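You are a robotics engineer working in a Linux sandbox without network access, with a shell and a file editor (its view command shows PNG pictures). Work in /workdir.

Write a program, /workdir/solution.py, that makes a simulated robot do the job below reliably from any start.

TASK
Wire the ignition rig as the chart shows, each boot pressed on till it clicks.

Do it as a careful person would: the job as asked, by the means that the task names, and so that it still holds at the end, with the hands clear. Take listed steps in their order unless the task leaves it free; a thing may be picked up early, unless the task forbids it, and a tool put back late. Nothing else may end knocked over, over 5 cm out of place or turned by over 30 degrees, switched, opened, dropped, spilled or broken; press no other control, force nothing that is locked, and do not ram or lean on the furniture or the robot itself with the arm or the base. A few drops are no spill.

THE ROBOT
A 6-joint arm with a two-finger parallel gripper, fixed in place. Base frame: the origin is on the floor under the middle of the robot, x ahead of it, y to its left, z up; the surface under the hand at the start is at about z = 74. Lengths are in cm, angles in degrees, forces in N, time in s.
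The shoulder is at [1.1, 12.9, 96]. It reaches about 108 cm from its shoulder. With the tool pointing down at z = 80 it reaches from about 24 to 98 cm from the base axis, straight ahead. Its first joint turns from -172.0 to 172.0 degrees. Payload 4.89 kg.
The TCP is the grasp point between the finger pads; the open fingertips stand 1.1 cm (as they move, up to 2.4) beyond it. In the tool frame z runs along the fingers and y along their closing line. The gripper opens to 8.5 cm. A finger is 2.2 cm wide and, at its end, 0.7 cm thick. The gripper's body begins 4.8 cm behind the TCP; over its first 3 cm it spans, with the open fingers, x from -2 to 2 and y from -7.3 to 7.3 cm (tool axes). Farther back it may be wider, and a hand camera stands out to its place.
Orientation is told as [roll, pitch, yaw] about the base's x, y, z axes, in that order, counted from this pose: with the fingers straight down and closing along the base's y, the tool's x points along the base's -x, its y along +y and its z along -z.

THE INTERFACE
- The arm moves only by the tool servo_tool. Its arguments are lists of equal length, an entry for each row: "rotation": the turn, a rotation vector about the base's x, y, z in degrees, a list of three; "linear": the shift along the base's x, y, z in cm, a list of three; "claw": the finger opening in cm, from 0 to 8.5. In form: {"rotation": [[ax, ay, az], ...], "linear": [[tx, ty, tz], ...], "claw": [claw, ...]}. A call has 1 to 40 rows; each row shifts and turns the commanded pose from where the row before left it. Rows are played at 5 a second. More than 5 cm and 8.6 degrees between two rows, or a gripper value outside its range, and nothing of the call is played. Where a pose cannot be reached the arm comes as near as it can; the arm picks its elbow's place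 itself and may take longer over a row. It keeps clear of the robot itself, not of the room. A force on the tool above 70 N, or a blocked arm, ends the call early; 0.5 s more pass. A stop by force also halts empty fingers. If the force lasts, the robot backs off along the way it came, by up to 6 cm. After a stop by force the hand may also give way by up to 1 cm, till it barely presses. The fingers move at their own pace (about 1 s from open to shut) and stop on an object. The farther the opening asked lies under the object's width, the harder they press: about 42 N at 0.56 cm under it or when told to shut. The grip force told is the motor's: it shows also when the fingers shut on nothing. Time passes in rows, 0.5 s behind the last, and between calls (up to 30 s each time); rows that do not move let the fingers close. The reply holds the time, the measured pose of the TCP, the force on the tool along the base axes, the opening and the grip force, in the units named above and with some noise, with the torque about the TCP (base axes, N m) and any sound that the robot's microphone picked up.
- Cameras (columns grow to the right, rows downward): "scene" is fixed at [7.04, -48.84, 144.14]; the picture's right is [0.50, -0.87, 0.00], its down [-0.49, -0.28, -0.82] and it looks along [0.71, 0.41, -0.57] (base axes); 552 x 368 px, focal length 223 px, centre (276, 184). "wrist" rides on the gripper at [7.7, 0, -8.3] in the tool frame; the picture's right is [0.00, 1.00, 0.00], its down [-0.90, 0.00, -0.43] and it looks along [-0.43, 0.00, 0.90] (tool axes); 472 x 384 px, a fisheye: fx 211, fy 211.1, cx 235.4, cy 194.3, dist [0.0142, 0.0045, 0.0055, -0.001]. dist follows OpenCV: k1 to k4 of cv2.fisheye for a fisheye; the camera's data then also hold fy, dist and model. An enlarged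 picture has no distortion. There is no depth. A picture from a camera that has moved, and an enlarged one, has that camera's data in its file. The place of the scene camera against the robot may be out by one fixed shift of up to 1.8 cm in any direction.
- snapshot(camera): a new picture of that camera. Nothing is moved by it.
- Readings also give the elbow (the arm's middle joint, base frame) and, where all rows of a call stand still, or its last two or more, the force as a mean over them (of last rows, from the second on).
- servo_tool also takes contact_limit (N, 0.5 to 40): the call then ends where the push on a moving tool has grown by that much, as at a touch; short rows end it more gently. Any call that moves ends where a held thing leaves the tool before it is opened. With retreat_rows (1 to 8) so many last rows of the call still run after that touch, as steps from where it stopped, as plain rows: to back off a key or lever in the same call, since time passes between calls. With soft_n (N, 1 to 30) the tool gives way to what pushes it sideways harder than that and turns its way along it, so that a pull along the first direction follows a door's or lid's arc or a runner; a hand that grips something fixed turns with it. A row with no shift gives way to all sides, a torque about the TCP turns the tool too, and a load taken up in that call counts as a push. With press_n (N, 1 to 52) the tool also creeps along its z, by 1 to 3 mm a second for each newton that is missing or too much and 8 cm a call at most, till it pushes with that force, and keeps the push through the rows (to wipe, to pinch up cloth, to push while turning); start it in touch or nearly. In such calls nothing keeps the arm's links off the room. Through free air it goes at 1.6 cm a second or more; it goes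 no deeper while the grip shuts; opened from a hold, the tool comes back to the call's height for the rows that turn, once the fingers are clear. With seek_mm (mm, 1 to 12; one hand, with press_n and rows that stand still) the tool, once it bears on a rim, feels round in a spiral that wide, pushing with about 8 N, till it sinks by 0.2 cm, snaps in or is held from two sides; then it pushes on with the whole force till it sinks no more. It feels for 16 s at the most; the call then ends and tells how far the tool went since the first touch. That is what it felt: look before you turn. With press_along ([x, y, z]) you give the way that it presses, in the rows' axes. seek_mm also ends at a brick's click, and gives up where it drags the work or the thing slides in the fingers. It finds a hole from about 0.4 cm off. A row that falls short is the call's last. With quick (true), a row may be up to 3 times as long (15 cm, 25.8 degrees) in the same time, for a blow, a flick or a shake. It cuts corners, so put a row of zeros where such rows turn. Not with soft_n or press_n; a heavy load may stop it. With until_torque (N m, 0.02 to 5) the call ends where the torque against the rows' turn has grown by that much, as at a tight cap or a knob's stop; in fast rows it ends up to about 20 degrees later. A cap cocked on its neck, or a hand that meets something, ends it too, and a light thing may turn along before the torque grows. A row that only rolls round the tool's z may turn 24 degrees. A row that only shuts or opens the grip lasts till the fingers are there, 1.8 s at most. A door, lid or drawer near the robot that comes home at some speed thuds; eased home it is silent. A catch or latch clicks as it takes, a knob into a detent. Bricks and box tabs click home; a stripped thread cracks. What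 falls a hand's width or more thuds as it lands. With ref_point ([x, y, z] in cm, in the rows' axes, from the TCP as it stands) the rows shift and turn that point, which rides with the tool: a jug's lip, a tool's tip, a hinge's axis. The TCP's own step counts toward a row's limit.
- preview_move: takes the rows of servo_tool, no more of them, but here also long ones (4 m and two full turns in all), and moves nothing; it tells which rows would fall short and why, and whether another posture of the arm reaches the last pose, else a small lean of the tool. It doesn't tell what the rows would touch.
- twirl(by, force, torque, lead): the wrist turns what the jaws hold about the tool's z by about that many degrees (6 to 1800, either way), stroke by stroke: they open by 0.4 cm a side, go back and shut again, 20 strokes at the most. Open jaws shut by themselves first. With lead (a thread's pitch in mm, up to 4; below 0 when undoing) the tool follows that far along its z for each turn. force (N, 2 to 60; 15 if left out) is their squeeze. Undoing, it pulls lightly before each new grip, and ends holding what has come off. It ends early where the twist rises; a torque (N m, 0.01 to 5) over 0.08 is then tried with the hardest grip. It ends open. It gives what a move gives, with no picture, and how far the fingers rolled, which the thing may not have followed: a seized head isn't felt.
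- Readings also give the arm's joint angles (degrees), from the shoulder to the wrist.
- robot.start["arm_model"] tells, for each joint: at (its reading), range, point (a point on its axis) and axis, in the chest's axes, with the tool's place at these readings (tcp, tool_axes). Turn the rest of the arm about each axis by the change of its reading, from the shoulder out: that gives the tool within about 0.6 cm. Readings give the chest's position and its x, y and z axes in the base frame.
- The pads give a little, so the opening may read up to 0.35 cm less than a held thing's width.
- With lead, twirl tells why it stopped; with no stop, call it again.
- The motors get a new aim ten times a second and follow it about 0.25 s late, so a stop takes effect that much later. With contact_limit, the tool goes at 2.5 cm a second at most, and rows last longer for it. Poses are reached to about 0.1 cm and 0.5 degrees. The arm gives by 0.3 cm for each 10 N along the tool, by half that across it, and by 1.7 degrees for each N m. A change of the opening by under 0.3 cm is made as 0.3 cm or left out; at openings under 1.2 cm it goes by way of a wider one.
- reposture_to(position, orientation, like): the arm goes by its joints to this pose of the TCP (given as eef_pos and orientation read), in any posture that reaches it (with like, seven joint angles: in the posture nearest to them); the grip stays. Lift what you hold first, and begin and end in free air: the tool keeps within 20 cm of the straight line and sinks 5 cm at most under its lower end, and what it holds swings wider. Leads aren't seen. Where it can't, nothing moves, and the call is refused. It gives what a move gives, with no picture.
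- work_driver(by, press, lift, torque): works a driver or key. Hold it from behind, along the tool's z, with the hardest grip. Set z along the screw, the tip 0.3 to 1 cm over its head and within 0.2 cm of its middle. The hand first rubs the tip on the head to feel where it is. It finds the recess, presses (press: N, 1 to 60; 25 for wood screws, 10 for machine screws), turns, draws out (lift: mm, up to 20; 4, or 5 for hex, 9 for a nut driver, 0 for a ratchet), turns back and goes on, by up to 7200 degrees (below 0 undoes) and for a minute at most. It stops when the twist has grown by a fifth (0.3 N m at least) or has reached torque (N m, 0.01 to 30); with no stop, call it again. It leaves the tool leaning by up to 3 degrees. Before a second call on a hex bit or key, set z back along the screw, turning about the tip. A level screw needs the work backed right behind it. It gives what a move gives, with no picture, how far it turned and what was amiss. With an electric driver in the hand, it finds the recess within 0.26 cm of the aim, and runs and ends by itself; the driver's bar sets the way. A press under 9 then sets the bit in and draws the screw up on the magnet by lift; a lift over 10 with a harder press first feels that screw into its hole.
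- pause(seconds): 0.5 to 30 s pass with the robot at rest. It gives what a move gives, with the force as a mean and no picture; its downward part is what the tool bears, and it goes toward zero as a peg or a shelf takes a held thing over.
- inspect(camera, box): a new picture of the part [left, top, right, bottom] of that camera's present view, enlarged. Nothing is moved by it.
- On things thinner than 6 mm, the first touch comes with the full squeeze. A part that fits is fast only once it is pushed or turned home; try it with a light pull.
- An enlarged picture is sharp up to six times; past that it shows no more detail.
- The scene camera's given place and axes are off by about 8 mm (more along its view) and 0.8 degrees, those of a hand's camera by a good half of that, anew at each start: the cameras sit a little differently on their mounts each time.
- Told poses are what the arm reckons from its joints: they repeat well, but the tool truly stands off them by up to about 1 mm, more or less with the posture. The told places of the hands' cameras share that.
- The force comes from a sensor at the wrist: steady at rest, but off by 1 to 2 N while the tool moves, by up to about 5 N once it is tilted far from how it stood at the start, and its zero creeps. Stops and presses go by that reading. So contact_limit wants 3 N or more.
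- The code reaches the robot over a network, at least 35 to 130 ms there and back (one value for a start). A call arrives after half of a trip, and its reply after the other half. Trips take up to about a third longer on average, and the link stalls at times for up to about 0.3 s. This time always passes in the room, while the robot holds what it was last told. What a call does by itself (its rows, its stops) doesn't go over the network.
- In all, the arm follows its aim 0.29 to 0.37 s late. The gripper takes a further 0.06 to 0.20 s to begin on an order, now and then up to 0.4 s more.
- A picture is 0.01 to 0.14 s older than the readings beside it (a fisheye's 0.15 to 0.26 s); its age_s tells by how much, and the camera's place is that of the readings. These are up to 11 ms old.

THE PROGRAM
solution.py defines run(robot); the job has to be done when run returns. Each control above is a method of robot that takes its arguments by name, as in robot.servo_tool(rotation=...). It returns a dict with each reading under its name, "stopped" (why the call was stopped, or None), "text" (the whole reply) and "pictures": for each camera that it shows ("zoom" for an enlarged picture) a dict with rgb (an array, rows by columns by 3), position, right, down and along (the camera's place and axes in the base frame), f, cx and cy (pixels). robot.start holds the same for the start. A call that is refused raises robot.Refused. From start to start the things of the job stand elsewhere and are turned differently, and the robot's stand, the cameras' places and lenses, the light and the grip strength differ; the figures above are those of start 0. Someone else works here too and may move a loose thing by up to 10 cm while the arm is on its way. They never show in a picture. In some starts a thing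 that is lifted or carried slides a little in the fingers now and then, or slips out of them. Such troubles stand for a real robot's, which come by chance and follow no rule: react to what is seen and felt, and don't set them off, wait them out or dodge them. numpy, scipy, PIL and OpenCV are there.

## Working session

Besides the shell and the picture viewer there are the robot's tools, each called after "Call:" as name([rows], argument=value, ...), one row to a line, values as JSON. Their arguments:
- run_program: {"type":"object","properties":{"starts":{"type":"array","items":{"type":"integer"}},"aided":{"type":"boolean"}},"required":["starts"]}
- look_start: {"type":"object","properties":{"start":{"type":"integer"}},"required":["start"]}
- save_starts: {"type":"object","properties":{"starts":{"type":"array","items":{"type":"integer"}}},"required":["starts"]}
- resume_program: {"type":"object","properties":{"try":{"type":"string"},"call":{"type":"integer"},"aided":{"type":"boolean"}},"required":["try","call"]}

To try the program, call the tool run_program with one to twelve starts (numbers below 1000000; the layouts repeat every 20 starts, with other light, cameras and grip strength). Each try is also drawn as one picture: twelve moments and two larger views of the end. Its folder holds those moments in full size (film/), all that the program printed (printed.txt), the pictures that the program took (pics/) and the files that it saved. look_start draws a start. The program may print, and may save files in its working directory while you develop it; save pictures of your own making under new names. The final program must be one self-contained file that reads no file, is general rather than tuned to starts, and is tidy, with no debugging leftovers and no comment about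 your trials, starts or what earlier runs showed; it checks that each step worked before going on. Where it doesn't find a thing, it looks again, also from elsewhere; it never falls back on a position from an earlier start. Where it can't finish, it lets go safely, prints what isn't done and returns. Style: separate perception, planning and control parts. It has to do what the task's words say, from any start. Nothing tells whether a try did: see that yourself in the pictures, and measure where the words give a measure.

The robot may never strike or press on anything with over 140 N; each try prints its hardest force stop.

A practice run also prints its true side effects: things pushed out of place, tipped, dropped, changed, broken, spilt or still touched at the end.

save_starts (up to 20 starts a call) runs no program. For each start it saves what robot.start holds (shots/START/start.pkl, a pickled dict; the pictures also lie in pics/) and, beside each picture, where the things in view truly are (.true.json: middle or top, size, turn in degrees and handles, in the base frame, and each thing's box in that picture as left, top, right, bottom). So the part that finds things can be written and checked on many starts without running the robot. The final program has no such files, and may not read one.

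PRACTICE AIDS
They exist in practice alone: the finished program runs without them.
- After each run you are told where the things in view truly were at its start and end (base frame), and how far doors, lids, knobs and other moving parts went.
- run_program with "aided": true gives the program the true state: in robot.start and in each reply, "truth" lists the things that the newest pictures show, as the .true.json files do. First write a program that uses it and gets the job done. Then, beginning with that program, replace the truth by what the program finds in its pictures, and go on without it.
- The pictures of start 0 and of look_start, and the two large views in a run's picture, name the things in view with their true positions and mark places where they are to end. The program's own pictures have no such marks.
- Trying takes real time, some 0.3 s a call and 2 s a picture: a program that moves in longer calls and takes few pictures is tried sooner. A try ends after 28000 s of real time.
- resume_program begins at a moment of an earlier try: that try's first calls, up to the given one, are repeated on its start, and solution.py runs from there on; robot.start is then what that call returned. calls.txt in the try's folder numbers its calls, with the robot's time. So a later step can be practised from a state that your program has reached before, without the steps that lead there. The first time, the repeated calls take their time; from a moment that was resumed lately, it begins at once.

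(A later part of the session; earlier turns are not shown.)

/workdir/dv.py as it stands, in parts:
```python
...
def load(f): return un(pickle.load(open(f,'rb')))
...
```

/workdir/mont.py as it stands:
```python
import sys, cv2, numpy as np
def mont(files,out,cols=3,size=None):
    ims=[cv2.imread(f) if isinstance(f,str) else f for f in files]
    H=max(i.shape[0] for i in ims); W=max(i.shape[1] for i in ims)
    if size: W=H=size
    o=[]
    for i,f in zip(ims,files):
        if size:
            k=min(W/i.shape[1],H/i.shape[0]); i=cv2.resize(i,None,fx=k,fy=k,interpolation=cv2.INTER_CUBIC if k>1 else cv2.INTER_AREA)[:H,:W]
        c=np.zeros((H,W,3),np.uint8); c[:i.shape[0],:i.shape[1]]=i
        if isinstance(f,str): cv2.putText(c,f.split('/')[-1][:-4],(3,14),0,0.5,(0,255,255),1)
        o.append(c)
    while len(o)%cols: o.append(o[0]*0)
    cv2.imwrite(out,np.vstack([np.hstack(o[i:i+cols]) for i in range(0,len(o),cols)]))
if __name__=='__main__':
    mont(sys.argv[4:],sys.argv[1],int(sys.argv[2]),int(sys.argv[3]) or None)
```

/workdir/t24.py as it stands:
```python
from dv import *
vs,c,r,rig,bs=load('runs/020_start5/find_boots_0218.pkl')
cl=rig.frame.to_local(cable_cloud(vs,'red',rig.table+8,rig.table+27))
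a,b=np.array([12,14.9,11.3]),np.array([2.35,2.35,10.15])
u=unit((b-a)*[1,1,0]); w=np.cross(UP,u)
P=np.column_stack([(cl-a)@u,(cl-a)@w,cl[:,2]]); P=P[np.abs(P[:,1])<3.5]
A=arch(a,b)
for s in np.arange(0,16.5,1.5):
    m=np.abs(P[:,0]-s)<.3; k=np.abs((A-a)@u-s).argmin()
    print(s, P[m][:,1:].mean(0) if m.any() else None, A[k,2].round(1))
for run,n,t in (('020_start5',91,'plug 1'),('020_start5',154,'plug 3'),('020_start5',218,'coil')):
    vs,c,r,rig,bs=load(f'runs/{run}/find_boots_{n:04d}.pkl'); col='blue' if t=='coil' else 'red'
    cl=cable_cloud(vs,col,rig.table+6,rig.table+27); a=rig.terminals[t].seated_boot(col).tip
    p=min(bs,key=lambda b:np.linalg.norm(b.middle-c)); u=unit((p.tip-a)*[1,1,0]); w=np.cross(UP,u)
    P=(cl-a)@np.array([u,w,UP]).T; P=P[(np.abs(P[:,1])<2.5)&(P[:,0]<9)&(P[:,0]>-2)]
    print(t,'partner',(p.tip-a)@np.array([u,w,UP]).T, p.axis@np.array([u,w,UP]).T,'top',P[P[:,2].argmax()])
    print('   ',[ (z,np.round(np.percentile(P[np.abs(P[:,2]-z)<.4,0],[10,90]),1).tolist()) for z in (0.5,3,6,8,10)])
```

View /workdir/v/a.png

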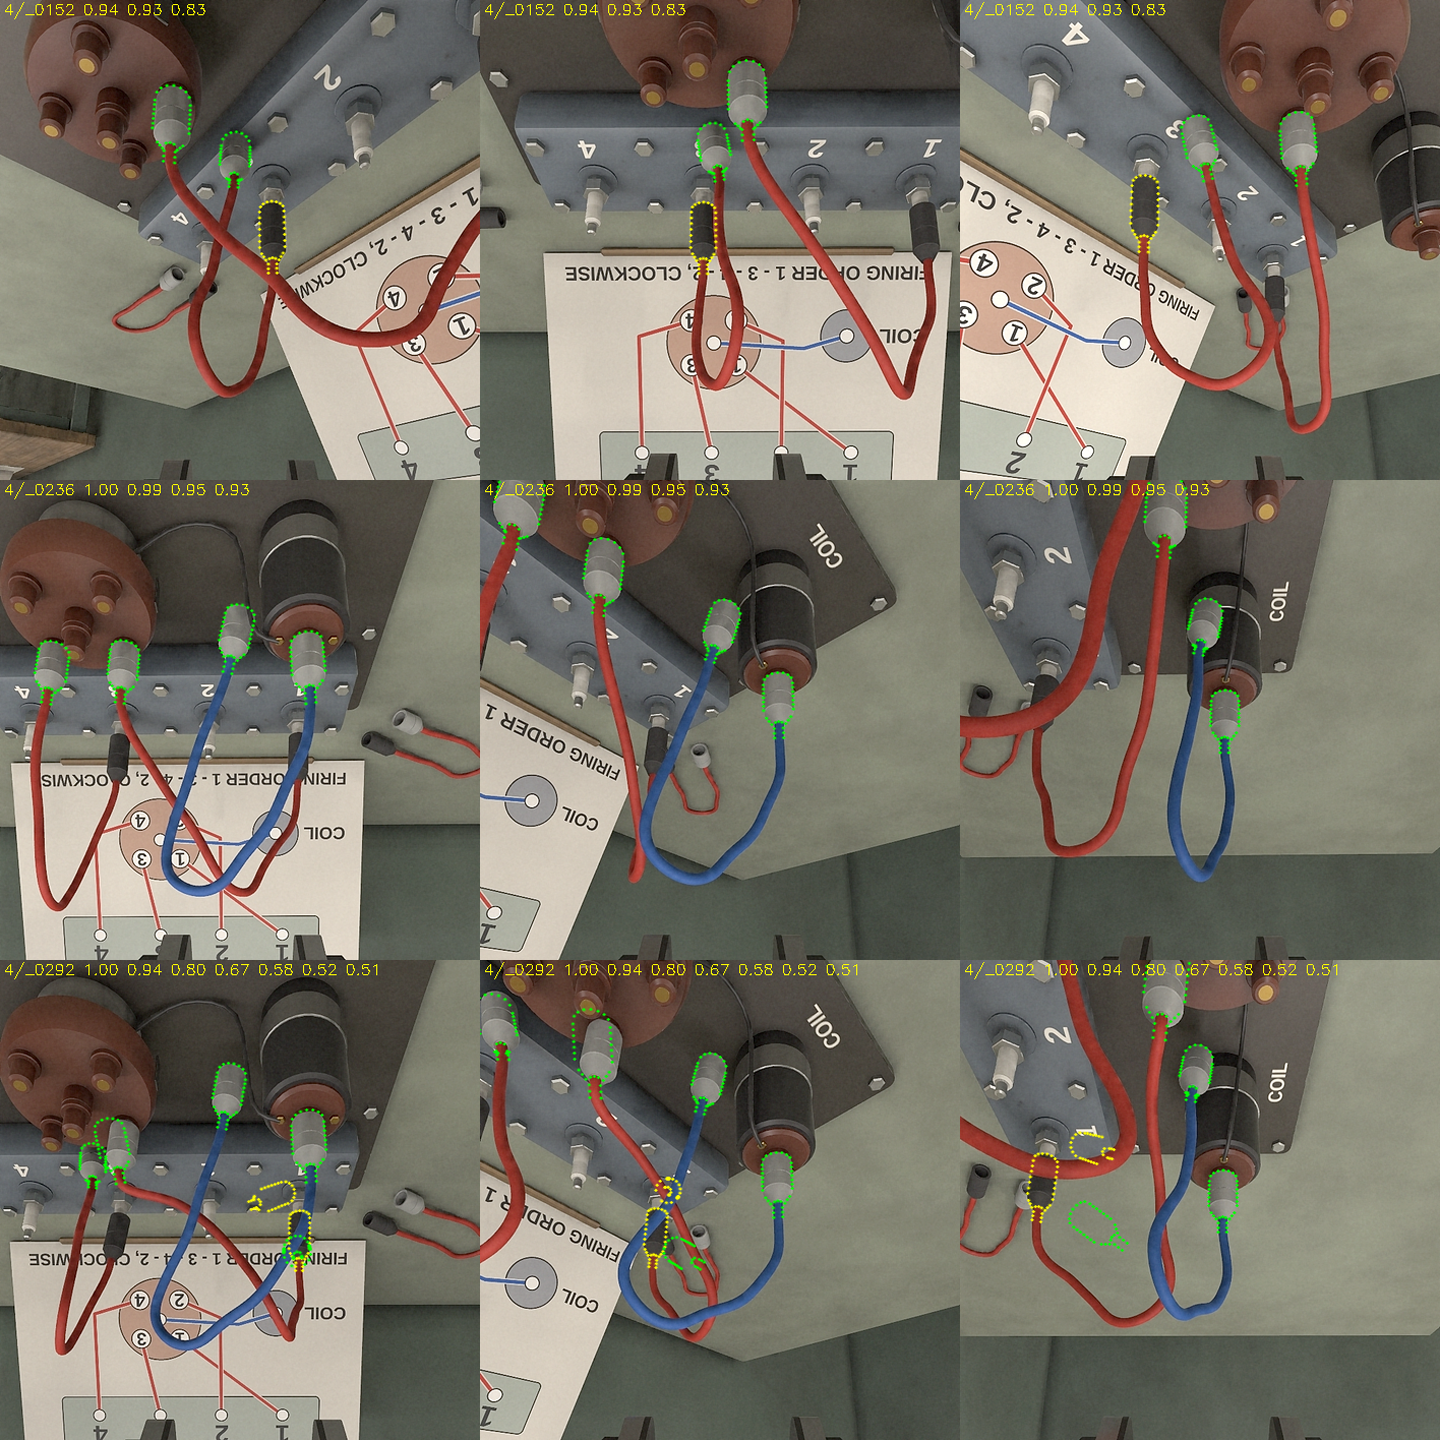

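```bash
cd /workdir && python3 t24.py; python3 - <<'E'
import pickle,numpy as np
s=pickle.load(open('shots/4/start.pkl','rb')); print(s['arm_model']['range'], s['pictures']['wrist']['rgb'].shape)
from dv import *
vs,*_=load('runs/020_start4/find_boots_0236.pkl'); print(vs[0].rgb.shape, vs[0].focal)
import scipy; print(scipy.__version__, np.__version__, cv2.__version__)
E
sed -n 338,350p runs/020_start4/calls.txt | cut -c1-250; ls runs/020_start4/pics | wc -l; ls runs/020_start4/pics | head -20
```

```text
0.0 None 11.3
1.5 None 17.0
3.0 [ 0.77 18.8 ] 18.7
4.5 [ 0.85 20.32] 19.5
6.0 [ 1.04 21.29] 20.0
7.5 None 20.1
9.0 [ 1.45 21.35] 19.9
10.5 None 19.5
12.0 [ 1.04 18.2 ] 18.7
13.5 [ 0.73 15.83] 17.3
15.0 [ 0.31 13.58] 14.6
plug 1 partner [ 4.39  0.   -3.01] [-0.1   0.07 -0.99] top [ 4.66  0.02 11.21]
    [(0.5, [-0.1, 5.0]), (3, [0.1, 3.8]), (6, [0.4, 6.4]), (8, [1.0, 7.1]), (10, [2.2, 6.8])]
plug 3 partner [ 4.19 -0.   -3.59] [-0.17 -0.05 -0.98] top [ 5.1   0.07 11.36]
    [(0.5, [1.6, 5.2]), (3, [3.0, 6.1]), (6, [0.9, 6.6]), (8, [1.8, 6.9]), (10, [2.8, 7.1])]
coil partner [ 4.79  0.   -3.51] [-0.22 -0.09 -0.97] top [ 5.84 -0.44 11.44]
    [(0.5, [0.0, 5.9]), (3, [0.2, 6.8]), (6, [1.3, 7.7]), (8, [2.3, 8.2]), (10, [3.8, 8.3])]
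[[-170.0, 170.0], [-95.0, 112.0], [0.0, 0.0], [2.0, 164.0], [-66.0, 273.0], [-170.0, 170.0], [-175.0, 175.0]] (384, 472, 3)
(472, 472, 3) [473.6 473.6]
1.16.1 2.3.5 4.12.0
338 718.3 s pause
339 718.4 s inspect
340 727.8 s servo_tool
341 736.5 s servo_tool
342 739.3 s servo_tool
343 740.4 s pause
344 740.5 s inspect
345 741.6 s pause
346 743.7 s servo_tool
347 745.2 s servo_tool
348 746.3 s pause
349 749.4 s servo_tool
350 750.3 s servo_tool
164
000_scene.json
000_scene.png
000_wrist.json
000_wrist.png
004_wrist.json
004_wrist.png
008_zoom.json
008_zoom.png
012_zoom.json
012_zoom.png
016_zoom.json
016_zoom.png
020_zoom.json
020_zoom.png
024_zoom.json
024_zoom.png
028_zoom.json
028_zoom.png
032_zoom.json
032_zoom.png
```

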